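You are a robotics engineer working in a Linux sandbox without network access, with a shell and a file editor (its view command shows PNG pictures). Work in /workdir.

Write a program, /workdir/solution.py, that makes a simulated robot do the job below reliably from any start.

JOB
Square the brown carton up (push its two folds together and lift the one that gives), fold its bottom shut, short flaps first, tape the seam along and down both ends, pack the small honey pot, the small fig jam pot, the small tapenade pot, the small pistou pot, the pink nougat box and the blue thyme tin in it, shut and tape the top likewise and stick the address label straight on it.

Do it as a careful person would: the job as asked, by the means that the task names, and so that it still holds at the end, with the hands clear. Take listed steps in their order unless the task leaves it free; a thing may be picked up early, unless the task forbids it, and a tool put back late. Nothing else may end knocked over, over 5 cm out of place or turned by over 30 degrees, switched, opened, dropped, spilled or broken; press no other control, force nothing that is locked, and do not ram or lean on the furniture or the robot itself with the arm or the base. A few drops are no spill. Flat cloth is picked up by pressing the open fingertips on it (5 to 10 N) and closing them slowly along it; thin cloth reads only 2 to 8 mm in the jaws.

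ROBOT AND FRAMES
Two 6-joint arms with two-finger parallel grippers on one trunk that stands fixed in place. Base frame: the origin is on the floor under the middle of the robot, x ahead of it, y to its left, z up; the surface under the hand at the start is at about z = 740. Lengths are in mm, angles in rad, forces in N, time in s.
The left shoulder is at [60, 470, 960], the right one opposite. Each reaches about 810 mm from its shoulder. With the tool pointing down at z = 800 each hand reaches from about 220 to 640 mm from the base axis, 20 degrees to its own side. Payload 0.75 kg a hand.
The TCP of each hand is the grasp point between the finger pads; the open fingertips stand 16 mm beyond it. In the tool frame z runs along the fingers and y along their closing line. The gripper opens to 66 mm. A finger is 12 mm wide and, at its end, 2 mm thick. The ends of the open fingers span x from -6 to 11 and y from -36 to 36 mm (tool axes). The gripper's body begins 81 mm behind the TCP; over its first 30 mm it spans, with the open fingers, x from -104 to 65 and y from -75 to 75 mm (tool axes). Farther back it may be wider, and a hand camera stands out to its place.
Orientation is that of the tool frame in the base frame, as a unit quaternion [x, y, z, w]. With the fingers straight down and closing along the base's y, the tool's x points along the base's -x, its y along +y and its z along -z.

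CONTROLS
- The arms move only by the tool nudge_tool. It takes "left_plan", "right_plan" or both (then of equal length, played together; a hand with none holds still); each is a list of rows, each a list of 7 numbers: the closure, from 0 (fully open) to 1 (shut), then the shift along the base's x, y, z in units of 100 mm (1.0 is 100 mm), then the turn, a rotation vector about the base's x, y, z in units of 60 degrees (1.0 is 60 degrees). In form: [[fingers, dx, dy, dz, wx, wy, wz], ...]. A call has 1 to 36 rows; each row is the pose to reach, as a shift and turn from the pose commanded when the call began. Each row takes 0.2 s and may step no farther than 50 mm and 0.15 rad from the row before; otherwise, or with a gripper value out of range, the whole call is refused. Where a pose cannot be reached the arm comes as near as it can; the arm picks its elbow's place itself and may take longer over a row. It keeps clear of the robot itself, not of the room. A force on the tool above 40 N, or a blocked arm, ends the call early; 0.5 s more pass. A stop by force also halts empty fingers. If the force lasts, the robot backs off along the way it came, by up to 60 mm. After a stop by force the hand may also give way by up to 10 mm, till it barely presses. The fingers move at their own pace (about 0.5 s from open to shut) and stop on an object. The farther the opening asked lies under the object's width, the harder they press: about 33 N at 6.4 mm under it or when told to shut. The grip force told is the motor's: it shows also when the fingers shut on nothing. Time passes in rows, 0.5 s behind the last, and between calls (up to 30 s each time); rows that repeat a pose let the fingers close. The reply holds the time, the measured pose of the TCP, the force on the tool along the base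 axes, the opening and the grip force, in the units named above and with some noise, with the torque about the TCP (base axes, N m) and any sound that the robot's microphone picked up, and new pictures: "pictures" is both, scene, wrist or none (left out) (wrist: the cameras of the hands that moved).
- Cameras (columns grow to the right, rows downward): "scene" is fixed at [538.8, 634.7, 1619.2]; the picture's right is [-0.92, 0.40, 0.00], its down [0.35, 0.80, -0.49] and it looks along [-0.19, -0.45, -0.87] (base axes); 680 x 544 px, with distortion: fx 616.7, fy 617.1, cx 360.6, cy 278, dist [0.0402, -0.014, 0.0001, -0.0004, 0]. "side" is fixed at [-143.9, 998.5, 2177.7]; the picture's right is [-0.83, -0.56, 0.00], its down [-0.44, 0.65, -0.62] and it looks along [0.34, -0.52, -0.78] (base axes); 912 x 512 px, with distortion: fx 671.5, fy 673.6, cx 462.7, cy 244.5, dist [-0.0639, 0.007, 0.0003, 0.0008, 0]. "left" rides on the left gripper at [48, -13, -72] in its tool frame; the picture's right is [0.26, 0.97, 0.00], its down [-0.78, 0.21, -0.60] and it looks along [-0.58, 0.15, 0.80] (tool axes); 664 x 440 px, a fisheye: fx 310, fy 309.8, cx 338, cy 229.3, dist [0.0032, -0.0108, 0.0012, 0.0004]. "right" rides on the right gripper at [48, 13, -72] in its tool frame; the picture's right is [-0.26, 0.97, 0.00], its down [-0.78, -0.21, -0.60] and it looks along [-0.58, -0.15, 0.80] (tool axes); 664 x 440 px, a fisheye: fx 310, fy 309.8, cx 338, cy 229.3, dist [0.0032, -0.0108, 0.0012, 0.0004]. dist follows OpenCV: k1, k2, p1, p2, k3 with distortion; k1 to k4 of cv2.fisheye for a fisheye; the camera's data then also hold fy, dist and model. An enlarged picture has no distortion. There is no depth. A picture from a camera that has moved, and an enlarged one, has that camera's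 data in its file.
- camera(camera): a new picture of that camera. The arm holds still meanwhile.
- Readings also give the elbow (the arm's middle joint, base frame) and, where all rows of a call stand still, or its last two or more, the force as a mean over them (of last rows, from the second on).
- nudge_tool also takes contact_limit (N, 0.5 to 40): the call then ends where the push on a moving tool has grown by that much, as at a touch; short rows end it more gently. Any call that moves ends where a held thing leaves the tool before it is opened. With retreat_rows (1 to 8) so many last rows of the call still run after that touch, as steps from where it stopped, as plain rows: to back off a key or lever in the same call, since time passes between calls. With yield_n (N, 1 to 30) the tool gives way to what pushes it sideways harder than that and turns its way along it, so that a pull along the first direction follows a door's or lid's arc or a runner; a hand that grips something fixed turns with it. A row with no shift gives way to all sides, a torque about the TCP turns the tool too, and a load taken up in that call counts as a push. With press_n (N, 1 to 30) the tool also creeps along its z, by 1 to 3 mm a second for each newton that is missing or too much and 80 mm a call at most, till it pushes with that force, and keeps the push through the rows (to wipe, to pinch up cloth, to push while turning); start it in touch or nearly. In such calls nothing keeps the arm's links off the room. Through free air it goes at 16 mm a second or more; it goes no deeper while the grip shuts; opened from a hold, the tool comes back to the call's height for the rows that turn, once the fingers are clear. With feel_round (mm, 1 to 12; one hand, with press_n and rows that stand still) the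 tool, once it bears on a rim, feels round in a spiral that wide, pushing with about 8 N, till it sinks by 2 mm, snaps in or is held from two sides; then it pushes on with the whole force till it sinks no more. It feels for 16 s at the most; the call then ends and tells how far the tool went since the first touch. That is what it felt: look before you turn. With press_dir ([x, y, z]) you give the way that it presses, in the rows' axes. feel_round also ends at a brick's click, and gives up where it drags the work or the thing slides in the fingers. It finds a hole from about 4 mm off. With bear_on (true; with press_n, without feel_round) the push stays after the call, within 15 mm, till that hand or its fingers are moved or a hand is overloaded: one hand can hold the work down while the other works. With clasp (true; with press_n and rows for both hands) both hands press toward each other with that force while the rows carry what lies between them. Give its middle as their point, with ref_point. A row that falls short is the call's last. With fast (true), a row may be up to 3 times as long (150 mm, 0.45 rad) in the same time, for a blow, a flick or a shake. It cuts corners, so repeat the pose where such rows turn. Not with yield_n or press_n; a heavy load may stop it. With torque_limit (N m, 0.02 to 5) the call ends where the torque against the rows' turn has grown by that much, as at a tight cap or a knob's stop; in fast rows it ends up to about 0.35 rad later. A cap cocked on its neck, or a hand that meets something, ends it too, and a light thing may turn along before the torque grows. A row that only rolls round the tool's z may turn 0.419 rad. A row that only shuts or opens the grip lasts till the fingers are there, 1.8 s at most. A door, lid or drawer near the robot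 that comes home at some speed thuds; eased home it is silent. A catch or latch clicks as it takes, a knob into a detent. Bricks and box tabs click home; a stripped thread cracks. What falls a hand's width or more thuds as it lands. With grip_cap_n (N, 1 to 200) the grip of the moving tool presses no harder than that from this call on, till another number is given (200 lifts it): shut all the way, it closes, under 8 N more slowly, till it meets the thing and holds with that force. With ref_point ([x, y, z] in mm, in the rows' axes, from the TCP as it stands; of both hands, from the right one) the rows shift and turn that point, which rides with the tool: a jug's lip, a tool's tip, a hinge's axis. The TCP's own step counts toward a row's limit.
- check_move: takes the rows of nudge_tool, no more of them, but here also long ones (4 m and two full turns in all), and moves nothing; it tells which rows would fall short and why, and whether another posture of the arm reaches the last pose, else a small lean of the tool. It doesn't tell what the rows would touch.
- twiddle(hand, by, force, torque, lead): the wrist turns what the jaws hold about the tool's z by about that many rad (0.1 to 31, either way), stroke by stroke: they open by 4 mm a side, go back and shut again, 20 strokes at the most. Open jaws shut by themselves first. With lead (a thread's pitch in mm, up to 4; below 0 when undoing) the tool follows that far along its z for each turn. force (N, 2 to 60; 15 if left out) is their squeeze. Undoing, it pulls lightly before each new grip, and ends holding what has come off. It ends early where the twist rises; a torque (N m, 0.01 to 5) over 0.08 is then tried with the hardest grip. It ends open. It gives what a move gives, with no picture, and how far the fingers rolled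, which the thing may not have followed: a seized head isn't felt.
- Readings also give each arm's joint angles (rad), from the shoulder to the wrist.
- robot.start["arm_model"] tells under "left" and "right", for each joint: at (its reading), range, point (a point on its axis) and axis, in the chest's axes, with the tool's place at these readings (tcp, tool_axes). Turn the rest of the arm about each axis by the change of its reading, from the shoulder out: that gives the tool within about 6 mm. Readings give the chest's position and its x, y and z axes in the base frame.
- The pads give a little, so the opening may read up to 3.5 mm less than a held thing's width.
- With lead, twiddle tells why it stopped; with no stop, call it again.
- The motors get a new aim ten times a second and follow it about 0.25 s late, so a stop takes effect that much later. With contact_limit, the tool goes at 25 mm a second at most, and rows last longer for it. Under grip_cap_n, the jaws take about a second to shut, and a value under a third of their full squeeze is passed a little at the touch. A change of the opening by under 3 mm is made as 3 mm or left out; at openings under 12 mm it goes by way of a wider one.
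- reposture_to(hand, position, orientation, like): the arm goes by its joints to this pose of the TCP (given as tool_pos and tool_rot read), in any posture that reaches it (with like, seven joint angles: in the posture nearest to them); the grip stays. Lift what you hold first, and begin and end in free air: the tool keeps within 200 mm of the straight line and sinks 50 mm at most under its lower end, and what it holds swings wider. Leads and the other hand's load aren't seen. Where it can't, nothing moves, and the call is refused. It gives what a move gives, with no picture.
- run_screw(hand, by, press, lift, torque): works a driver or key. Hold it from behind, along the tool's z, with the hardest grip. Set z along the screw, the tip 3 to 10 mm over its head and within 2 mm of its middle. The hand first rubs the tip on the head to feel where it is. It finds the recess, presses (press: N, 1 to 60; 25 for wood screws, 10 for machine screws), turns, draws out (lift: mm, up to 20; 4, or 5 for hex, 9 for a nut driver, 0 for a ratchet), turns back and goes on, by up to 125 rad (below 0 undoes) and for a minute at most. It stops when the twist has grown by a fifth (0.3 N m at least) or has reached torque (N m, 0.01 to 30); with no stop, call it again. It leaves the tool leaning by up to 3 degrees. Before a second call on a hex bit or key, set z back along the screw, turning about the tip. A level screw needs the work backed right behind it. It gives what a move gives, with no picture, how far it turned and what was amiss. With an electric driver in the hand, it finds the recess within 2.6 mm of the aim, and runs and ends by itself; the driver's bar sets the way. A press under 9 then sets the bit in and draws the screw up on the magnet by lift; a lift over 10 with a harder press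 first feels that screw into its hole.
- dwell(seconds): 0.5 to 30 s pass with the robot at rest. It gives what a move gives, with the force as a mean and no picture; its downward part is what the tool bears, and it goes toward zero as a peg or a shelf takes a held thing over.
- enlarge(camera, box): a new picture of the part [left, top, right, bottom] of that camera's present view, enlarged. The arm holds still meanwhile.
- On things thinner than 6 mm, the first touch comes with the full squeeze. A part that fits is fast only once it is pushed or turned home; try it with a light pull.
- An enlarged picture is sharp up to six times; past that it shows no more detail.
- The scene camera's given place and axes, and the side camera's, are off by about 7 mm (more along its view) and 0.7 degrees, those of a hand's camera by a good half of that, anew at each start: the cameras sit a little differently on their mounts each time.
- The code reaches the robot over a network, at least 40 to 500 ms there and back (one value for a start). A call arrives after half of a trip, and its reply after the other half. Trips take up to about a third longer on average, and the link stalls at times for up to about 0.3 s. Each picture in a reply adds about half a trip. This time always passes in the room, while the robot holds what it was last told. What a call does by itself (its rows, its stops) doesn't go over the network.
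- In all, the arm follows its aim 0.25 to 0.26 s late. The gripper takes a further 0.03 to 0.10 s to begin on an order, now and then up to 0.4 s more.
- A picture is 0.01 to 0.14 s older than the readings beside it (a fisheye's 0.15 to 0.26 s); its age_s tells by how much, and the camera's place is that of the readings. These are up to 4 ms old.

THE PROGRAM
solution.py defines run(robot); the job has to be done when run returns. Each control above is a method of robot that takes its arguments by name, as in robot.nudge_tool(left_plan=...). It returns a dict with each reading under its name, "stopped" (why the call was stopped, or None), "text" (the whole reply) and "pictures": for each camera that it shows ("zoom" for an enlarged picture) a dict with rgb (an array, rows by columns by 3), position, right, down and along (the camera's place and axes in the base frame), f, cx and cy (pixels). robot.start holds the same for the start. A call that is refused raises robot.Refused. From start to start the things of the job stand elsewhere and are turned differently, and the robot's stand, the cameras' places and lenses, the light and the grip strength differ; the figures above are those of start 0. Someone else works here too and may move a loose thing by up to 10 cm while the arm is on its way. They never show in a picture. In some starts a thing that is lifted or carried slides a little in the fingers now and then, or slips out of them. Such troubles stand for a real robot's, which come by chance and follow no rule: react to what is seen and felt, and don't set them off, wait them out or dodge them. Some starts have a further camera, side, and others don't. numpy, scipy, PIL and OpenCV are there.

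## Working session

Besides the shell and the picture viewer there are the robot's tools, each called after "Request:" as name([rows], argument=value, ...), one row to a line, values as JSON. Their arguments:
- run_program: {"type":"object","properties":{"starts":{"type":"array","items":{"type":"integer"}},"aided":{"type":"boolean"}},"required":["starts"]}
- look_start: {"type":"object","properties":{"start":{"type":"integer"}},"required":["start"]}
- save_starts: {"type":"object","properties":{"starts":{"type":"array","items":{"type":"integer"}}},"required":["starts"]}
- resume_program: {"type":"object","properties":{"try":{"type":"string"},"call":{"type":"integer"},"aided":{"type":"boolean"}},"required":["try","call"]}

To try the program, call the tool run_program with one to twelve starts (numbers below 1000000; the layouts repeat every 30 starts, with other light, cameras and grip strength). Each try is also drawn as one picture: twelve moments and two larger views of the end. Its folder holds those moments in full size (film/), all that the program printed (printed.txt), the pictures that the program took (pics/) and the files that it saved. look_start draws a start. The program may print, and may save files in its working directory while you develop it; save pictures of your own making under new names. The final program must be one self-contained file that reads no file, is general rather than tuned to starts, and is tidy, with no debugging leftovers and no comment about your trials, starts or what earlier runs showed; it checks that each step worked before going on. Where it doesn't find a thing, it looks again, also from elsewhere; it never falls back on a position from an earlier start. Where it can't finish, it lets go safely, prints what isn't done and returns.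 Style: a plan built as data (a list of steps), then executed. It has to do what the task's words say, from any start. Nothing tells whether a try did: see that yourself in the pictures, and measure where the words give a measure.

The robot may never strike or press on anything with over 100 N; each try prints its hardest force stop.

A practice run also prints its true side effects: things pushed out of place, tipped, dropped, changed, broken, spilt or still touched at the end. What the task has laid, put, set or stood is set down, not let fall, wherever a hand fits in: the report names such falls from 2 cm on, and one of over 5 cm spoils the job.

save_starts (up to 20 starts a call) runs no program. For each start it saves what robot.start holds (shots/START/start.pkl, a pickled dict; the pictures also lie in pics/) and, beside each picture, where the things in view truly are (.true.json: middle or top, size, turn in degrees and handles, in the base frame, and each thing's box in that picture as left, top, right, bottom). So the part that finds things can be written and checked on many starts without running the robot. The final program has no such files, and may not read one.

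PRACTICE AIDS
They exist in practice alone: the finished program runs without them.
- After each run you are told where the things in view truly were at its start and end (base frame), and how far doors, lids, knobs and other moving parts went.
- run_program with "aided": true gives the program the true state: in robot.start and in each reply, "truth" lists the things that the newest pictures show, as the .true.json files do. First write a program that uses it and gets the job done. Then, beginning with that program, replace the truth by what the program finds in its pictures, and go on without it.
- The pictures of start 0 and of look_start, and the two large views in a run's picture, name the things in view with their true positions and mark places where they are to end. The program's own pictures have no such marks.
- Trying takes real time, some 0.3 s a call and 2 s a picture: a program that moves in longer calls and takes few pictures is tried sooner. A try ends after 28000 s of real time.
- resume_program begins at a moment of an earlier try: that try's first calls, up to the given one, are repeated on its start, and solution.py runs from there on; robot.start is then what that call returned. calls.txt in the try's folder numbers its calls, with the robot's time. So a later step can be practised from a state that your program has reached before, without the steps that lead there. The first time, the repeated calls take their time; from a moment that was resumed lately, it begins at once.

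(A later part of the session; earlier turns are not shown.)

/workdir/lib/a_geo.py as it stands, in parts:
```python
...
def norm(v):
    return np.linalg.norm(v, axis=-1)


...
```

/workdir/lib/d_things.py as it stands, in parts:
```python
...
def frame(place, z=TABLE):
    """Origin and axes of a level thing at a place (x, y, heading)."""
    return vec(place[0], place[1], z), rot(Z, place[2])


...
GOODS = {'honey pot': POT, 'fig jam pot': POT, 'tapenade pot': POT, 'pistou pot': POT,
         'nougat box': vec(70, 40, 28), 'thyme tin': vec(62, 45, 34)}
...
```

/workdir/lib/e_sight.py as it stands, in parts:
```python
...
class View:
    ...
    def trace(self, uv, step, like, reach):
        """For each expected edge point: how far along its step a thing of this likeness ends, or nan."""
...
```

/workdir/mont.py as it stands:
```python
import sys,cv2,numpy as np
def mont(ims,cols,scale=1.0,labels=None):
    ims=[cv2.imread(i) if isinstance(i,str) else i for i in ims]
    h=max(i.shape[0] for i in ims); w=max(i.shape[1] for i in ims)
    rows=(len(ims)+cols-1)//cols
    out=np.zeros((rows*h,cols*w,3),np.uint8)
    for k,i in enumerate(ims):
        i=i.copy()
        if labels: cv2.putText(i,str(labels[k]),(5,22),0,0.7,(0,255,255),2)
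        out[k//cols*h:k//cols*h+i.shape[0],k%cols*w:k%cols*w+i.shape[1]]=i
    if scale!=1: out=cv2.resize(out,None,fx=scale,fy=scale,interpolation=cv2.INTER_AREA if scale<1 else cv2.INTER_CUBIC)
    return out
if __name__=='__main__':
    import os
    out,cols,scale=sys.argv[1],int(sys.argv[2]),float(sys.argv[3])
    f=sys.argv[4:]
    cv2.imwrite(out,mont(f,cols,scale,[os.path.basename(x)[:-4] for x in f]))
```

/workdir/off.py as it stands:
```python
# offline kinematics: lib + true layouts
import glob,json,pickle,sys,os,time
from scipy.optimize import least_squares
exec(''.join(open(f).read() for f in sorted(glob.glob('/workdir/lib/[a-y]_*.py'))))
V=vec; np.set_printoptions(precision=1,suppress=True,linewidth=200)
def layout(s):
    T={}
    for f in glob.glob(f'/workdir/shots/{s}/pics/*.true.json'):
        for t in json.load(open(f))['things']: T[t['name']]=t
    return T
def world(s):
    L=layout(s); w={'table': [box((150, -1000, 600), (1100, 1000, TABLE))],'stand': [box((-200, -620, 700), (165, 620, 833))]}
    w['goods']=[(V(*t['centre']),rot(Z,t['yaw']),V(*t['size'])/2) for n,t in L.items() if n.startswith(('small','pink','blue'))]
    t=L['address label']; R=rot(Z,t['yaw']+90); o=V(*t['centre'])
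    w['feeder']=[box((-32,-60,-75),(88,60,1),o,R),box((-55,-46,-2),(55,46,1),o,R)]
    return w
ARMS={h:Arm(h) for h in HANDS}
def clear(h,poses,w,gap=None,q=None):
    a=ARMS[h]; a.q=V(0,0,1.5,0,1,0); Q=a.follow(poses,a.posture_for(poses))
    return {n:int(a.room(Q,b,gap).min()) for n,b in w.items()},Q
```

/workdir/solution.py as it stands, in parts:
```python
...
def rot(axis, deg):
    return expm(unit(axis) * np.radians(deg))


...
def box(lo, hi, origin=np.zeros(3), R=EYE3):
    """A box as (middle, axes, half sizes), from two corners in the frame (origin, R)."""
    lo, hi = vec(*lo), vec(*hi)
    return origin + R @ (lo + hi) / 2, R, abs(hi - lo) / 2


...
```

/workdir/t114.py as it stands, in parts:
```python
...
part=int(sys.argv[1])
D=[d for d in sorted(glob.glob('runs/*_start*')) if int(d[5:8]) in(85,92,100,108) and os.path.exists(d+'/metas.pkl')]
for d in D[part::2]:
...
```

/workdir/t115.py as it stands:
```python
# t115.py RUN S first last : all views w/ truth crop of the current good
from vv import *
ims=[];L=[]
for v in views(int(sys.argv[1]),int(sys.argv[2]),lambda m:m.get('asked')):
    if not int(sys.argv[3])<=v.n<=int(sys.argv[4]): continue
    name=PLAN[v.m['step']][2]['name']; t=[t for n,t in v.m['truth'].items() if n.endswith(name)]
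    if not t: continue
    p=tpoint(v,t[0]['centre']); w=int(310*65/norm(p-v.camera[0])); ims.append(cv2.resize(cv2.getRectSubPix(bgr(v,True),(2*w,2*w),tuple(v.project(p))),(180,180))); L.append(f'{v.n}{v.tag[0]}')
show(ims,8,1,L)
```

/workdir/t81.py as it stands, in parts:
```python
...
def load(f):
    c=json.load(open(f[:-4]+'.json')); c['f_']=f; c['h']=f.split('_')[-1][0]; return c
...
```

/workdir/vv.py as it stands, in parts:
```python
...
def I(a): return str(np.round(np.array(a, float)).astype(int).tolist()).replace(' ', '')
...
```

```bash
cd /workdir && cat lib/c_rig.py && cat lib/d_things.py
```

```text
# ---------------------------------------------------------------- moving both arms

class Rig:
    """Moves the arms by their true poses. A waypoint is (position, axes[, closure[, push]]); None keeps a part as it is."""

    def __init__(self, robot):
        self.robot, self.last = robot, {}
        self.arms = {h: Arm(h) for h in HANDS}
        self.things = {'table': [box((150, -1000, 600), (1100, 1000, TABLE))],
                       'stand': [box((-200, -620, 700), (165, 620, 833)), box((-290, -60, 833), (-180, 60, 1700))],
                       'shoulders': [box((-65, -65, -127), (65, 65, 30), arm.shoulder) for arm in self.arms.values()],
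                       'card': [box((650, -400, TABLE), (900, 200, 1050))]}
        self.note(robot.start)
        self.forget_goals(HANDS)

    def note(self, reply):
        self.last.update(reply)
        for h, arm in self.arms.items():
            R = Rotation.from_quat(self.last[h + '_tool_rot']).as_matrix()
            arm.q = arm.read_joints(vec(*self.last[h + '_tool_pos']), R, np.delete(self.last[h + '_joint angles'], 2))
            arm.gap = self.last[h + '_finger_gap']

    def call(self, name, **args):
        try:
            reply = getattr(self.robot, name)(**args)
        except self.robot.Refused as why:
            raise Trouble(f'{name} was refused: {why}')
        self.note(reply)
        return reply

    def move(self, name, ends, **args):
        """Call a control that takes the hands to these commanded poses. Notes a stop, and a load that has left the fingers."""
        gaps, reply = {h: self.arms[h].gap for h in ends}, self.call(name, **args)
        stopped = reply['stopped'] or 'out of reach' * ('out of reach' in reply['text'])
        for h, command in ends.items():
            self.arms[h].command = command
        if stopped:
            self.call('dwell', seconds=1)
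            self.forget_goals(HANDS if reply['stopped'] else ends)
            for h in ends:
                if self.arms[h].gap < gaps[h] - 8:
                    self.arms[h].unload()
            raise Trouble(f'a move was stopped: {stopped}')

    def forget_goals(self, hands):
        """Take the hands to be at rest where they are, sagging below their commanded poses."""
        for h in hands:
            arm = self.arms[h]
            arm.sense[:], arm.trim[:] = 0, 0
            arm.command, arm.goal, arm.push = arm.read_pose(arm.lead(arm.q)), arm.pose(), NO_PUSH

    def obstacles(self, hand=None, but=()):
        boxes = [b for name, boxes in self.things.items() if name not in but for b in boxes]
        return boxes + (self.arms[OTHER[hand]].boxes() if hand else [])

    def ease(self, hand, poses, but=()):
        """How well a hand can follow these poses: 0 at best, less the nearer it gets to things or to its joints' ends."""
        arm = self.arms[hand]
        try:
            Q = arm.follow(poses, arm.posture_for(poses))
        except Trouble:
            return -99
        room = arm.room(Q, self.obstacles(but=('table', *but)), 66 * (1 - poses[0][2])).min()
        margins = vec(np.minimum(Q - LIMITS[:, 0], LIMITS[:, 1] - Q).min(), abs(Q[:, 4]).min(), Q[:, 2].min() - .45,
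                      1.7 - abs(np.diff(Q, axis=0, prepend=Q[:1])).max(), room / 40)
        return -(np.maximum(0, .4 - margins) ** 2).sum()

    def travel(self, hand, *poses, wrist=None):
        """Go round everything to the first pose, in a posture that suits the others too."""
        arm, grip = self.arms[hand], poses[0][2]
        if grip > arm.grip:
            self.go(**{hand: (None, None, grip)})
        arm.sense[:], arm.trim[:] = 0, 0
        goal = arm.posture_for(poses) if wrist is None else arm.joints(*poses[0][:2])[wrist]
        way = arm.route(goal, self.obstacles(hand))
        while way:
            p = arm.pose(np.linspace(arm.q, way[0], 15))[0]
            if norm(p - np.linspace(p[0], p[-1], 15)).max() > 130 or p[:, 2].min() < min(p[0, 2], p[-1, 2]) - 30:
                way.insert(0, (arm.q + way[0]) / 2)
                continue
            q = arm.lead(way.pop(0))
            p, R = arm.read_pose(q)
            self.move('reposture_to', {hand: (p, R)}, hand=hand, position=p.tolist(),
                      orientation=Rotation.from_matrix(R).as_quat().tolist(), like=np.insert(q, 2, 0).tolist())
            arm.goal, arm.push = arm.pose(), NO_PUSH
        arm.goal = poses[0][:2]
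        if grip < arm.grip:
            self.go(**{hand: (None, None, grip)})

    def rows(self, ways, step, turn, start='goal'):
        """Cut the hands' waypoints into rows that are played together."""
        now = {h: (*getattr(self.arms[h], start), self.arms[h].grip, self.arms[h].push) for h in ways}
        rows = {h: [] for h in ways}
        for k in range(max(map(len, ways.values()))):
            to, turns, n = {}, {}, 1
            for h, way in ways.items():
                w = (*way[min(k, len(way) - 1)], None, None)
                to[h] = tuple(old if new is None else new for old, new in zip(now[h], w))
                turns[h] = logm(to[h][1] @ now[h][1].T)
                n = max(n, norm(to[h][0] - now[h][0]) / step, np.degrees(norm(turns[h])) / turn, norm(to[h][3] - now[h][3]) / 3)
            for h in ways:
                (p, R, _, push), n = now[h], np.ceil(n)
                rows[h] += [(p + (to[h][0] - p) * t, expm(turns[h] * t) @ R, to[h][2], push + (to[h][3] - push) * t)
                            for t in np.arange(1, n + 1) / n]
            now = to
        return rows

    def go(self, step=25, turn=6, hold=0, limits=None, **ways):
        """Move through waypoints on straight lines."""
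        rows = self.rows({h: w if isinstance(w, list) else [w] for h, w in ways.items()}, step, turn)
        commands = {}
        for h in ways:
            arm, commands[h] = self.arms[h], []
            rows[h] += rows[h][-1:] * hold
            q = arm.joints(*arm.goal, arm.q)
            for p, R, grip, push in rows[h]:
                q, old = arm.joints(p, R, q), q
                arm.sense = np.clip(arm.sense + (q - old) / np.radians(.04), -1, 1)
                commands[h].append((*arm.read_pose(arm.lead(q, push)), grip))
        commands = self.rows(commands, 48, 8.3, 'command')
        for first in range(0, len(commands[h]), 36):
            plans, ends = {}, {}
            for h in ways:
                arm, part = self.arms[h], commands[h][first:first + 36]
                plans[h + '_plan'] = [[float(grip), *((p - arm.command[0]) / 100).tolist(),
                                       *(logm(R @ arm.command[1].T) / np.radians(60)).tolist()] for p, R, grip, _ in part]
                ends[h], arm.grip = part[-1][:2], part[-1][2]
            self.move('nudge_tool', ends, **plans, **(limits or {}))
        for h in ways:
            self.arms[h].goal, self.arms[h].push = rows[h][-1][:2], rows[h][-1][3]

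    def shift(self, hand, by, grip=None, **options):
        self.go(**{hand: (self.arms[hand].goal[0] + by, None, grip, NO_PUSH)}, **options)

    def lag(self, hand, point=(0, 0, 0)):
        """Where a point of the tool is, from where it was sent: a hand that meets something stays behind."""
        (p, R), (goal, axes) = self.arms[hand].pose(), self.arms[hand].goal
        return p - goal + (R - axes) @ point

    def withdraw(self, hand):
        """Let go of anything but a load, and draw the hand back along its fingers or upward till it is clear."""
        arm, boxes, options = self.arms[hand], self.obstacles(hand), []
        p, R = arm.pose()
        squeezing = not len(arm.cargo) and arm.gap > 66 * (1 - arm.grip) + 1
        self.go(**{hand: (p, R, max(0, 1 - (arm.gap + 12) / 66) if squeezing else arm.grip, NO_PUSH)}, hold=2)
        for way in (-R[:, 2], unit(1.01 * Z - R[:, 2]), Z):
            poses, room = [], []
            while len(poses) < 12 and (not room or room[-1] < 35):
                pose = (p + 20 * way * len(poses), R)
                try:
                    room.append(arm.room(arm.follow([pose], arm.q), boxes).min())
                except Trouble:
                    break
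                poses.append(pose)
            options.append((min(room[1:] or room) + min(room[-1], 35) - len(room) / 4, poses[-1]))
        self.go(**{hand: max(options, key=lambda o: o[0])[1]}, step=12)

    def settle(self, *hands):
        """Take out what the hands are off their goals in free air."""
        for h in hands:
            arm = self.arms[h]
            arm.trim += .8 * (arm.q - arm.joints(*arm.goal, arm.q))
        self.go(**{h: (None, None) for h in hands})


# ---------------------------------------------------------------- the things

LONG, WIDE, FLAP, CARD = 105.0, 95.0, 96.0, 3.5  # half the inner length and width, flap length, thickness of the card
RIM, SHORT_RIM = 45.5, 42.0  # creases of the long and the short flaps, from the walls' middle
FLAPS = ('far', 'near', 'left', 'right')
LYING = rot(Y, -90) @ rot(Z, 90)  # on its left wall, with its bottom toward the robot
DOWN = aim(-Z, -X)


class Carton:
    """The carton at rest on the table. Its x runs along the seam and its z to the end that is worked on, whose flaps
    are bent in by the angles upper; those of the other end are open or shut. Skew is its angle out of square."""

    def __init__(self, place, axes, upper=(0, 0, 0, 0), lower=0, skew=0):
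        self.axes, self.flaps, self.lower, self.skew = axes, dict(zip(FLAPS, upper)), lower, skew
        self.middle = np.zeros(3)
        self.middle = vec(*place[:2], TABLE - min(c[2] - abs(A[2]) @ half for c, A, half in self.boxes()))

    def but(self, place=None, axes=None, skew=None, **flaps):
        return Carton(self.middle if place is None else place, self.axes if axes is None else axes,
                      {**self.flaps, **flaps}.values(), self.lower, self.skew if skew is None else skew)

    def at(self, *p):
        return self.middle + self.axes @ vec(*p)

    def wall(self, name):
        """A wall's middle, its axes (level, upward, outward) and its half sizes."""
        lean, s = vec(sin(self.skew), cos(self.skew), 0), 1 if name in ('far', 'left') else -1
        middle, out, half = (LONG * X, vec(lean[1], -lean[0], 0), (WIDE, SHORT_RIM)) if name in FLAPS[:2] else (WIDE * lean, Y, (LONG, RIM))
        axes = np.array([vec(-out[1], out[0], 0) * s, Z, out * s]).T
        return self.at(*s * (middle + out * CARD / 2)), self.axes @ axes, vec(*half, CARD / 2)

    def flap(self, name, angle=None, end=1):
        """The middle of a flap's crease and its axes: along the crease, along the flap, outward."""
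        middle, axes, half = self.wall(name)
        axes = axes * [end, end, 1]
        return middle + axes[:, 1] * half[1], axes @ hinge(0, -np.radians(self.flaps[name] if angle is None else angle))

    def boxes(self):
        parts = [self.wall(name) for name in FLAPS]
        for name, (_, _, half) in zip(FLAPS, parts[:4]):
            for crease, axes in (self.flap(name), self.flap(name, self.lower, -1)):
                parts.append((crease + axes[:, 1] * FLAP / 2, axes, vec(half[0] - 3, FLAP / 2, CARD / 2)))
        return parts


def frame(place, z=TABLE):
    """Origin and axes of a level thing at a place (x, y, heading)."""
    return vec(place[0], place[1], z), rot(Z, place[2])


def flat_boxes(place):
    """The flat carton; its place is that of the wall that lies on the table between y = -105 and 105."""
    return [box((-142, -295, 0), (142, 105, 14), *frame(place))]


# The label's place is its middle, with its free end toward -x.
LABEL_TOP, LABEL_HALF = TABLE + 75, (55, 46)


def feeder_boxes(place):
    return [box((-31, -60, -75), (87, 60, 0), *frame(place, LABEL_TOP)), box((-55, -46, -2), (55, 46, 0), *frame(place, LABEL_TOP))]


# The gun's frame: origin in the roller's middle, x from the handle to the roller, y to the blade's side, z up as it lies.
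GUN_LEVEL, GUN_HOLD, ROLLER = TABLE + 29, vec(-198, 33.5, -5), 12
GUN_GRIP = aim(-cos(20) * Z - sin(20) * X, -X)
GUN_BOXES = [box((-162, 3, -25), (-52, 113, 29)), box((-295, 21, -16), (-167, 46, 16)), box((-178, 10, -29), (-60, 66, -26)),
             box((-60, -8, -29), (12, 27, 25))]
RING = np.array([[cos(a), sin(a), 0] for a in range(0, 360, 10)])
GUN_RIM = np.vstack([RING * 55 + vec(-107, 58, z) for z in (-25, 25)] + [RING * 12 + z * Z for z in (-27, 25)]
                    + [[(-178, 74, -29), (-178, 18, -29), (-10, -4, -29), (-12, 25.5, 25), (-12, 25.5, -27)]]
                    + [[(-295, y, z) for y in (21, 46) for z in (-16, 16)]])


def gun_boxes(place):
    origin, axes = frame(place, GUN_LEVEL)
    return [(origin + axes @ middle, axes, half) for middle, _, half in GUN_BOXES]


POT = vec(49, 49, 42)
POT_SKIN = np.vstack([radius * RING[::2] + end * z * Z for radius, z in ((24.5, 16), (22.6, 21)) for end in (-1, 1)])
GOODS = {'honey pot': POT, 'fig jam pot': POT, 'tapenade pot': POT, 'pistou pot': POT,
         'nougat box': vec(70, 40, 28), 'thyme tin': vec(62, 45, 34)}
BOARD = TABLE + 8


def good_box(name, place, foot=BOARD):
    half = GOODS[name] * (.45 if GOODS[name] is POT else .5)
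    return box((-half[0], -half[1], 0), (half[0], half[1], GOODS[name][2]), *frame(place, foot))
```

```bash
cd /workdir && export OMP_NUM_THREADS=1 && python3 t115.py 108 5029 425 520 && cat runs/108_start5029/printed.txt | tail -22 | cut -c1-260
```

```text
15#284 Could not pack the honey pot: dropped [489,224,765]t90.
#311 STOPPED Could not pack the honey pot: a move was stopped: stopped in row 1 (left hand): the force on the tool passed its limit at 40 N (the readings are from after the stop); the commanded pose is now the measured one.

 TURN [489,224,765]t90 <280#325 [-4,3,7][-1,-10,0]> <40#328 [0,-1,-1][-1,-10,0]> grip[-1,-3,-9]>[-1,-3,-9] e-0.00 <40#333 [-1,-1,-1][-1,-10,0]> -> [504,312,773]t90 [-4,9,0] #342
Could not pack the honey pot: the honey pot stood too near other things.
(honey pot err [-2,-6,0] #352) (honey pot err [-2,-5,0] #357) 16#369 Could not pack the fig jam pot: dropped [434,247,761]t0.
(fig jam pot err [-5,2,0] #393) 17#411 Could not pack the tapenade pot: dropped [416,203,765]t90.
(tapenade pot err [3,6,0] #436) (tapenade pot unseen #441) Could not pack the tapenade pot: the tapenade pot is not where it was.
(tapenade pot unseen #457) Could not pack the tapenade pot: the fingers did not get round the tapenade pot.
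(tapenade pot unseen #468) (tapenade pot err [93,10,0] #471) (tapenade pot unseen #476) Could not pack the tapenade pot: the tapenade pot is not where it was.

 TURN [416,203,765]t90 <280#489 [-21,201,7][10,2,0]> <40#492 -> <40#495 -> <40#498 -> (tapenade pot unseen #501) <40#501 [-31,198,4][0,0,-10]> grip[6,2,-8]>[-7,-2,-7] e-0.06 <40#505 -> Could not pack the tapenade pot: the hand missed the tapenade pot.
GAVE UP 17 508
```

View /workdir/v/a.png

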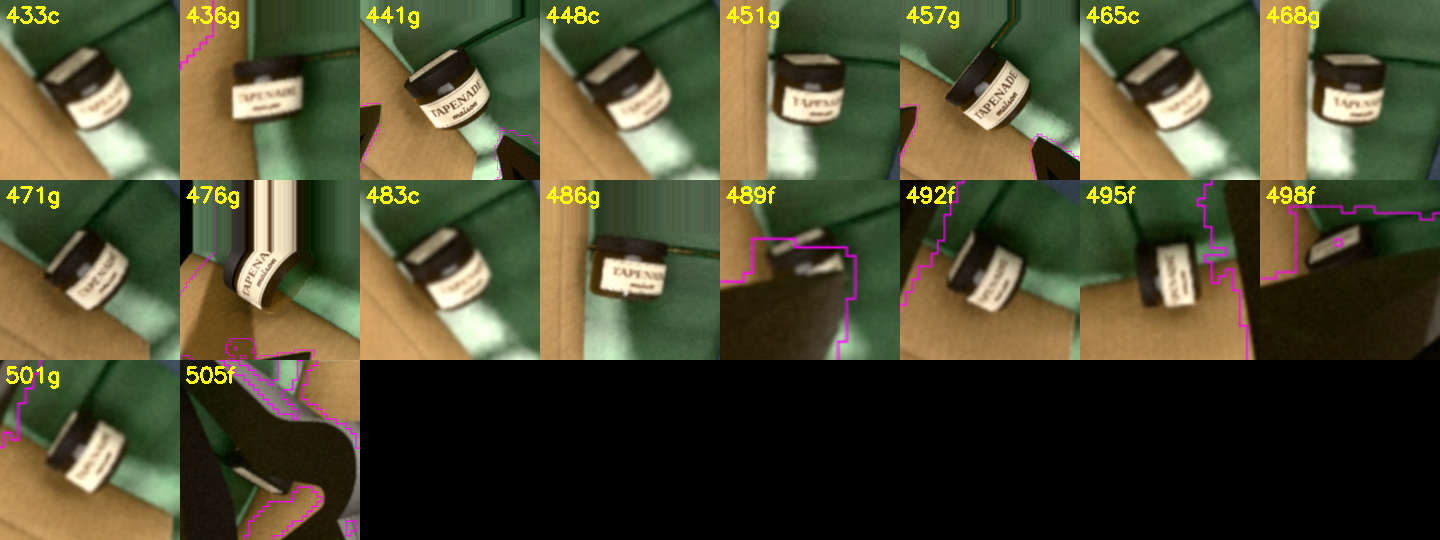

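```bash
cd /workdir && export OMP_NUM_THREADS=1 && cat > t117.py <<'E'
from vv import *
for d in sorted(glob.glob('runs/*_start*')):
    if not os.path.exists(d+'/metas.pkl') or int(d[5:8])<70 or int(d[5:8])>101: continue
    M=pickle.load(open(d+'/metas.pkl','rb')); first={}; last={}; board=None
    for n,m in M.items():
        if not m.get('truth'): continue
        for k,t in m['truth'].items():
            if 'board' in k: board=t
            g=[g for g in GOODS if k.endswith(g)]
            if not g: continue
            g=g[0]; first.setdefault(g,t)
            if m['step']<=15+list(GOODS).index(g) and t['centre'][1]>170: last[g]=t
    if len(first)<6 or board is None: continue
    mid,size,turn=cv2.minAreaRect(np.float32([t['centre'][:2] for t in first.values()]))
    b=box((*-(V(*size)/2+45),0),(*(V(*size)/2+45),8),*frame((*mid,turn)))
    for g in last:
        mv=norm(V(*last[g]['centre'])-first[g]['centre'])
        if mv>10:
            l=rot(Z,-turn)@(V(*last[g]['centre'])-V(*mid,0)); lt=rot(Z,-board['yaw'])@(V(*last[g]['centre'])-board['centre'])
            print(d[5:],g[:5],round(mv),I(last[g]['centre']),'out',I(abs(l[:2])-V(*size)/2-45),'true',I(abs(lt[:2])-V(*board['size'][:2])/2),I(board['size']),I(V(*size)+90))
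E
python3 t117.py | tail -30; python3 - <<'E'
import pickle,numpy as np
T=pickle.load(open('/workdir/runs/108_start5029/trace.pkl','rb'))
for t in T:
    if 307<=t['n']<=313: print(t['n'],t['name'],np.round(t['pose']['left'][0]),np.round(t['pose']['left'][1][:,2],2),np.round(t['pose']['left'][1][:,0],2),np.round(t['goal']['left'][0]),np.round(t['force']['left']),t['gap']['left'])
t=[t for t in T if t['n']==308][0]
for k,v in t['truth'].items():
    if 'carton' in k or 'honey' in k: print(k,np.round(v['centre']),v.get('yaw'),v.get('now'))
E
```

```text
073_start11 fig j 66 [468,404,769] out [-75,-74] true [-74,-73] [180,250,8] [254,178]
073_start2 honey 31 [544,341,769] out [-72,-61] true [-61,-70] [180,250,8] [254,178]
073_start24 fig j 66 [312,318,769] out [-48,-67] true [-69,-45] [180,250,8] [255,179]
073_start5 fig j 50 [497,405,769] out [-84,-77] true [-85,-75] [180,250,8] [178,255]
081_start16 nouga 94 [359,403,762] out [-115,-46] true [-47,-112] [180,250,8] [254,179]
081_start28 fig j 53 [392,333,769] out [-72,-87] true [-88,-70] [180,250,8] [254,178]
081_start53 honey 30 [421,308,769] out [-68,-64] true [-69,-62] [180,250,8] [178,254]
081_start6 tapen 58 [482,478,769] out [-72,-63] true [-64,-70] [180,250,8] [255,178]
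083_start7 fig j 59 [488,377,769] out [-58,-76] true [-76,-55] [180,250,8] [255,178]
084_start79 fig j 40 [453,338,769] out [-62,-81] true [-83,-59] [180,250,8] [254,178]
085_start15 pisto 50 [410,425,769] out [-79,-63] true [-64,-78] [180,250,8] [254,178]
085_start26 pisto 85 [594,421,769] out [-47,-22] true [-23,-44] [180,250,8] [254,179]
085_start26 thyme 11 [465,303,765] out [-34,-42] true [-43,-32] [180,250,8] [254,179]
085_start27 nouga 54 [536,421,762] out [-99,-48] true [-49,-97] [180,250,8] [255,178]
085_start29 tapen 67 [464,348,769] out [-89,-77] true [-89,-74] [180,250,8] [178,255]
085_start69 fig j 78 [411,402,769] out [-49,-55] true [-56,-47] [180,250,8] [254,178]
092_start5031 nouga 56 [420,416,762] out [-66,-97] true [-67,-94] [180,250,8] [179,254]
092_start5034 thyme 54 [450,366,765] out [-61,-82] true [-82,-59] [180,250,8] [255,179]
100_start6016 thyme 99 [422,389,765] out [-113,-68] true [-69,-110] [180,250,8] [254,179]
307 dwell [450. 322. 992.] [ 0.04 -0.01 -1.  ] [-0.98  0.18 -0.04] [452. 322. 990.] [-6.  3. -3.] 65.9
308 camera [450. 322. 992.] [ 0.04 -0.01 -1.  ] [-0.98  0.18 -0.04] [452. 322. 990.] [-6.  3. -3.] 65.9
309 reposture_to [489. 230. 857.] [ 0.38 -0.14 -0.91] [0.92 0.06 0.38] [452. 322. 990.] [2. 0. 6.] 65.9
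310 nudge_tool [493. 219. 856.] [ 0.41 -0.17 -0.89] [0.91 0.06 0.41] [482. 230. 846.] [-6.  3. 28.] 64.4
311 nudge_tool [493. 218. 857.] [ 0.42 -0.18 -0.89] [0.91 0.07 0.41] [482. 230. 826.] [ 2. -1.  0.] 65.9
312 dwell [494. 219. 857.] [ 0.42 -0.18 -0.89] [0.91 0.07 0.41] [482. 230. 826.] [ 1. -1. -0.] 65.9
313 nudge_tool [494. 219. 857.] [ 0.42 -0.18 -0.89] [0.91 0.07 0.41] [494. 219. 857.] [ 1. -0. -1.] 65.9
brown carton [396. 174. 787.] 1.0 None
small honey pot [489. 224. 765.] 172.0 NoneTraceback (most recent call last):
  File "<stdin>", line 7, in <module>
KeyError: 'centre'
```

```bash
cd /workdir && cat lib/b_arm.py && sed -n 55,97p lib/a_geo.py
```

```text
# ---------------------------------------------------------------- the arm (joints in rad)

LIMITS = np.array([[-3.054, 3.054], [-1.815, 1.2217], [0.035, 2.75], [-3.054, 3.054], [-1.8326, 2.199], [-3.054, 3.054]])
UPPER, FORE, HAND = vec(59.55, 0, 300), 300.0, 199.7
# The soft joints: sag per N m of the arm's own weight and of a load, and the width of their friction band.
SAG = np.radians([0, .179, .177, .63, .43, 1])
GIVE = np.radians([.47, .216, .252, .73, 1.55, 5.5])
NO_PUSH = np.zeros(6)
BAND, BAND_PER_NM = np.radians([.27, .158, .325, .138, .08, .28]), np.radians([0, .083, .027, 0, 0, 0])


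def hinge(axis, a):
    c, s, R = np.cos(a), np.sin(a), np.zeros(np.shape(a) + (3, 3))
    i, j = (axis + 1) % 3, (axis + 2) % 3
    R[..., axis, axis], R[..., i, i], R[..., j, j], R[..., j, i], R[..., i, j] = 1, c, c, s, -s
    return R


def hand_boxes(side, gap):
    """The gripper in its tool frame."""
    parts = {'rail': box((-17, -76, -73), (19, 76, -102)), 'slide': box((-36, -76, -90), (30, 76, -102)),
             'eye': box((40, -13 * side - 12, -72), (64, -13 * side + 12, -94)), 'wrist': box((-32, -40, -102), (38, 40, -225)),
             'bulge': box((-112, -25, -95), (-78, 25, -139)), 'stem': box((-78, -20, -112), (-32, 20, -139))}
    for s in (-1, 1):
        for k, (z0, z1, x0, x1, y1) in enumerate(((16, 6, -4, 10, 4), (6, -10, -9, 14, 10), (-10, -30, -16, 19, 17), (-30, -73, -26, 27, 25))):
            parts[f'finger{s}{k}'] = box((x0, s * (gap / 2 + 1.3 * k), z0), (x1, s * (gap / 2 + y1), z1))
    return parts


class Arm:
    """One arm's kinematics, and how its true pose differs from the pose that it reads."""

    def __init__(self, name):
        self.name, self.side = name, SIDE[name]
        self.shoulder = vec(60, 470 * self.side, 960)
        self.signs = vec(-self.side, 1, 1, -self.side, 1, -self.side)
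        self.errors = np.zeros(18)  # joint zeros (deg), base shift, base tilt (deg), camera shift, camera turn (deg)
        self.sense, self.trim = np.zeros(6), np.zeros(6)
        self.grip, self.push = 0.0, NO_PUSH
        self.q = self.command = self.goal = self.gap = None
        self.unload()

    def unload(self):
        """Nothing is carried: no load (kg, its middle in the tool's frame) and no cargo (points on its skin)."""
        self.load, self.cargo = None, np.zeros((0, 3))

    def links(self, q):
        """The axes of the six links, the elbow and the wrist; q may hold many postures."""
        R, frames = EYE3, []
        for k, axis in enumerate((2, 1, 1, 2, 1, 2)):
            R = R @ hinge(axis, q[..., k] * self.signs[k])
            frames.append(R)
        elbow = self.shoulder + frames[1] @ UPPER
        return frames, elbow, elbow + FORE * frames[2][..., 2]

    def read_pose(self, q):
        frames, _, wrist = self.links(q)
        return wrist + HAND * frames[5][..., 2], frames[5]

    def read_joints(self, p, R, near=None):
        """Both wrist postures for a pose as read, or the one nearer to the given joints."""
        w = p - HAND * R[:, 2] - self.shoulder
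        upper, bend = norm(UPPER), np.arctan2(UPPER[0], UPPER[2])
        c = (w @ w - upper ** 2 - FORE ** 2) / (2 * upper * FORE)
        if abs(c) > 1:
            raise Trouble(f'the {self.name} hand cannot reach {np.round(p)}')
        turn, e = np.arctan2(w[1], w[0]), np.arccos(c)
        lift = np.arctan2(np.hypot(w[0], w[1]), w[2]) - np.arctan2(FORE * np.sin(e), upper + FORE * np.cos(e)) - bend
        M = (hinge(2, turn) @ hinge(1, lift + e + bend)).T @ R
        both = [vec(turn, lift, e + bend, np.arctan2(s * M[1, 2], s * M[0, 2]), s * np.arccos(np.clip(M[2, 2], -1, 1)),
                    np.arctan2(s * M[2, 1], -s * M[2, 0])) * self.signs for s in (1, -1)]
        return both if near is None else min(both, key=lambda q: abs(q - near)[3:].sum())

    def pose(self, q=None, errors=None):
        """The true pose of the TCP."""
        e = self.errors if errors is None else errors
        p, R = self.read_pose((self.q if q is None else q) + np.radians(e[:6]))
        tilt = expm(np.radians(e[9:12]))
        return self.shoulder + (p - self.shoulder) @ tilt.T + e[6:9], tilt @ R

    def joints(self, p, R, near=None):
        """The joint readings at which the TCP truly has this pose."""
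        e, tilt = self.errors, expm(np.radians(self.errors[9:12]))
        return self.read_joints(self.shoulder + (p - e[6:9] - self.shoulder) @ tilt, tilt.T @ R, near) - np.radians(e[:6])

    def tip(self, point=(0, 0, 16)):
        p, R = self.pose()
        return p + R @ vec(*point)

    def lead(self, q, push=NO_PUSH):
        """The joint aim that brings the soft joints to rest at q while the TCP exerts a force and a torque (N, N m)."""
        F, elbow, wrist = self.links(q)
        origins = np.array([self.shoulder, self.shoulder, elbow, wrist, wrist, wrist])
        axes = np.array([f[:, k] for f, k in zip(F, (2, 1, 1, 2, 1, 2))]) * self.signs[:, None]

        def torque(kg, point, link=5):
            return np.cross(point - origins, axes)[:, 2] * 9.81e-3 * kg * (np.arange(6) <= link)

        own = (torque(.79, self.shoulder + F[1] @ vec(20, 0, 206), 1) + torque(.32, elbow + 105 * F[2][:, 2], 2)
               + torque(.41, elbow + 250 * F[2][:, 2], 3) + torque(.115, wrist + 46 * F[4][:, 2], 4)
               + torque(.55, wrist + F[5] @ vec(-12, 0, 112)))
        load = torque(self.load[0], wrist + F[5] @ (self.load[1] + HAND * Z)) if self.load else 0
        load = load - np.cross(axes, wrist + HAND * F[5][:, 2] - origins) @ push[:3] / 1000 - axes @ push[3:]
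        return q - SAG * own - GIVE * load + (BAND + BAND_PER_NM * abs(own + load)) * self.sense - self.trim

    def boxes(self, q=None):
        """The arm as an obstacle."""
        q = self.q if q is None else q
        p, R = self.pose(q)
        F, elbow, _ = self.links(q)
        parts = [(p + R @ c, R, half) for c, _, half in hand_boxes(self.side, 66 * (1 - self.grip)).values()]
        if len(self.cargo):
            parts.append(box(self.cargo.min(0), self.cargo.max(0), p, R))
        return parts + [box((-30, -42, -30), (30, 42, 325), elbow, F[2]), box((-30, -50, 0), (85, 50, 330), self.shoulder, F[1])]

    def skin(self, q, gap=None):
        """Points all over the hand, its cargo and the forearm, for each posture of q."""
        gap = 66 * (1 - self.grip) if gap is None else gap
        hand = np.vstack([box_skin(b) for b in hand_boxes(self.side, gap).values()] + [self.cargo])
        p, R = self.pose(q)
        F, elbow, _ = self.links(q)
        fore = box_skin(box((-28, -40, 0), (28, 40, 320)), 45)
        return np.concatenate([p[:, None] + hand @ R.transpose(0, 2, 1), elbow[:, None] + fore @ F[3].transpose(0, 2, 1)], 1)

    def room(self, q, boxes, gap=None):
        """The clearance of each posture of q (rows) from each box (columns)."""
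        points = self.skin(q, gap)
        middle = points.mean(1)
        reach = norm(points - middle[:, None]).max(1)
        out = np.array([box_distance(middle, b) - reach for b in boxes]).T
        for k, b in enumerate(boxes):
            near = out[:, k] < 40
            if near.any():
                out[near, k] = box_distance(points[near], b).min(1)
        return out

    def follow(self, poses, q):
        out = []
        for w in poses:
            q = self.joints(w[0], w[1], q)
            out.append(q)
        return np.array(out)

    def posture_for(self, poses):
        """Joints for the first pose from which the others follow well inside the joints' ranges."""
        def margin(q):
            Q = self.follow(poses, q)
            ends = np.minimum(Q - LIMITS[:, 0], LIMITS[:, 1] - Q)[:, 3:].min()
            jump = abs(np.diff(Q, axis=0, prepend=Q[:1])).max()
            return min(ends, abs(Q[:, 4]).min(), 2.2 - jump, .35) - .02 * abs(q - self.q).max()
        return max(self.joints(*poses[0][:2]), key=margin)

    def route(self, goal, boxes, margin=22):
        """Postures that lead to the goal on straight joint moves, clear of the boxes."""
        ends = np.array([self.q, goal])
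        own = np.minimum(margin, self.room(ends, boxes) - 2)

        def free(a, b, first, last):
            t = np.linspace(0, 1, int(abs((b - a) * [3, 3, 3, 1.5, 1.5, 1]).max() / .12) + 3)[:, None]
            Q = a + (b - a) * t
            need = np.full((len(Q), len(boxes)), float(margin))
            p = self.pose(Q)[0]
            for k, used in ((0, first), (1, last)):
                if used:
                    need = np.minimum(need, own[k] + .12 * norm(p - p[-k])[:, None])
            return (self.room(Q, boxes) >= need).all()

        if free(*ends, True, True):
            return [goal]
        rng = np.random.default_rng(0)
        for count in (120, 400):
            t = np.clip(rng.uniform(-.3, 1.3, (count, 1)), 0, 1)
            spread = rng.uniform(.1, 1, (count, 1)) * [.45, .45, .45, .7, .7, .7]
            nodes = ends[0] + (ends[1] - ends[0]) * t + (rng.normal(size=(count, 6)) - [0, .7, 0, 0, 0, 0]) * spread
            nodes = np.clip(nodes, LIMITS[:, 0] + .1, LIMITS[:, 1] - .1)
            nodes = np.vstack([ends, nodes[self.room(nodes, boxes).min(1) > margin + 3]])
            cost, checked = norm((nodes[:, None] - nodes) * [2, 2, 2, 1, 1, 1]) ** 1.2 + .5, set()
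            for _ in range(count):
                length, before = dijkstra(cost, indices=0, return_predecessors=True)
                if np.isinf(length[1]):
                    break
                path = [1]
                while path[0]:
                    path.insert(0, before[path[0]])
                for i, j in zip(path, path[1:]):
                    if (i, j) not in checked and not free(nodes[i], nodes[j], i == 0, j == 1):
                        cost[i, j] = cost[j, i] = np.inf
                        break
                    checked.add((i, j))
                else:
                    return list(nodes[path[1:]])
        raise Trouble(f'no free way for the {self.name} arm')



def expm(w):
    return Rotation.from_rotvec(w).as_matrix()


def logm(R):
    return Rotation.from_matrix(R).as_rotvec()


def rot(axis, deg):
    return expm(unit(axis) * np.radians(deg))


def aim(z, x):
    """Tool axes with the fingers along z and the hand camera's side toward x."""
    z = unit(z)
    x = unit(x - z * np.dot(z, x))
    return np.column_stack([x, np.cross(z, x), z])


def tip_at(p, R, grip=None, tip=(3.5, 0, 16), force=(0, 0, 0)):
    """The waypoint that puts a point of the tool (the fingertips' middle) at p, where it pushes with a force."""
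    return p - R @ tip, R, grip, np.r_[force, np.cross(R @ tip, force) / 1000]


def box(lo, hi, origin=np.zeros(3), R=EYE3):
    """A box as (middle, axes, half sizes), from two corners in the frame (origin, R)."""
    lo, hi = vec(*lo), vec(*hi)
    return origin + R @ (lo + hi) / 2, R, abs(hi - lo) / 2


def box_distance(points, b):
    d = np.abs((points - b[0]) @ b[1]) - b[2]
    return norm(np.maximum(d, 0)) + np.minimum(d.max(-1), 0)


def box_skin(b, step=26):
    """Points all over a box's faces."""
    axes = [np.linspace(-1, 1, int(np.ceil(2 * h / step)) + 1) for h in b[2]]
    g = np.stack(np.meshgrid(*axes), -1).reshape(-1, 3)
    return b[0] + (g[abs(g).max(1) == 1] * b[2]) @ b[1].T
```

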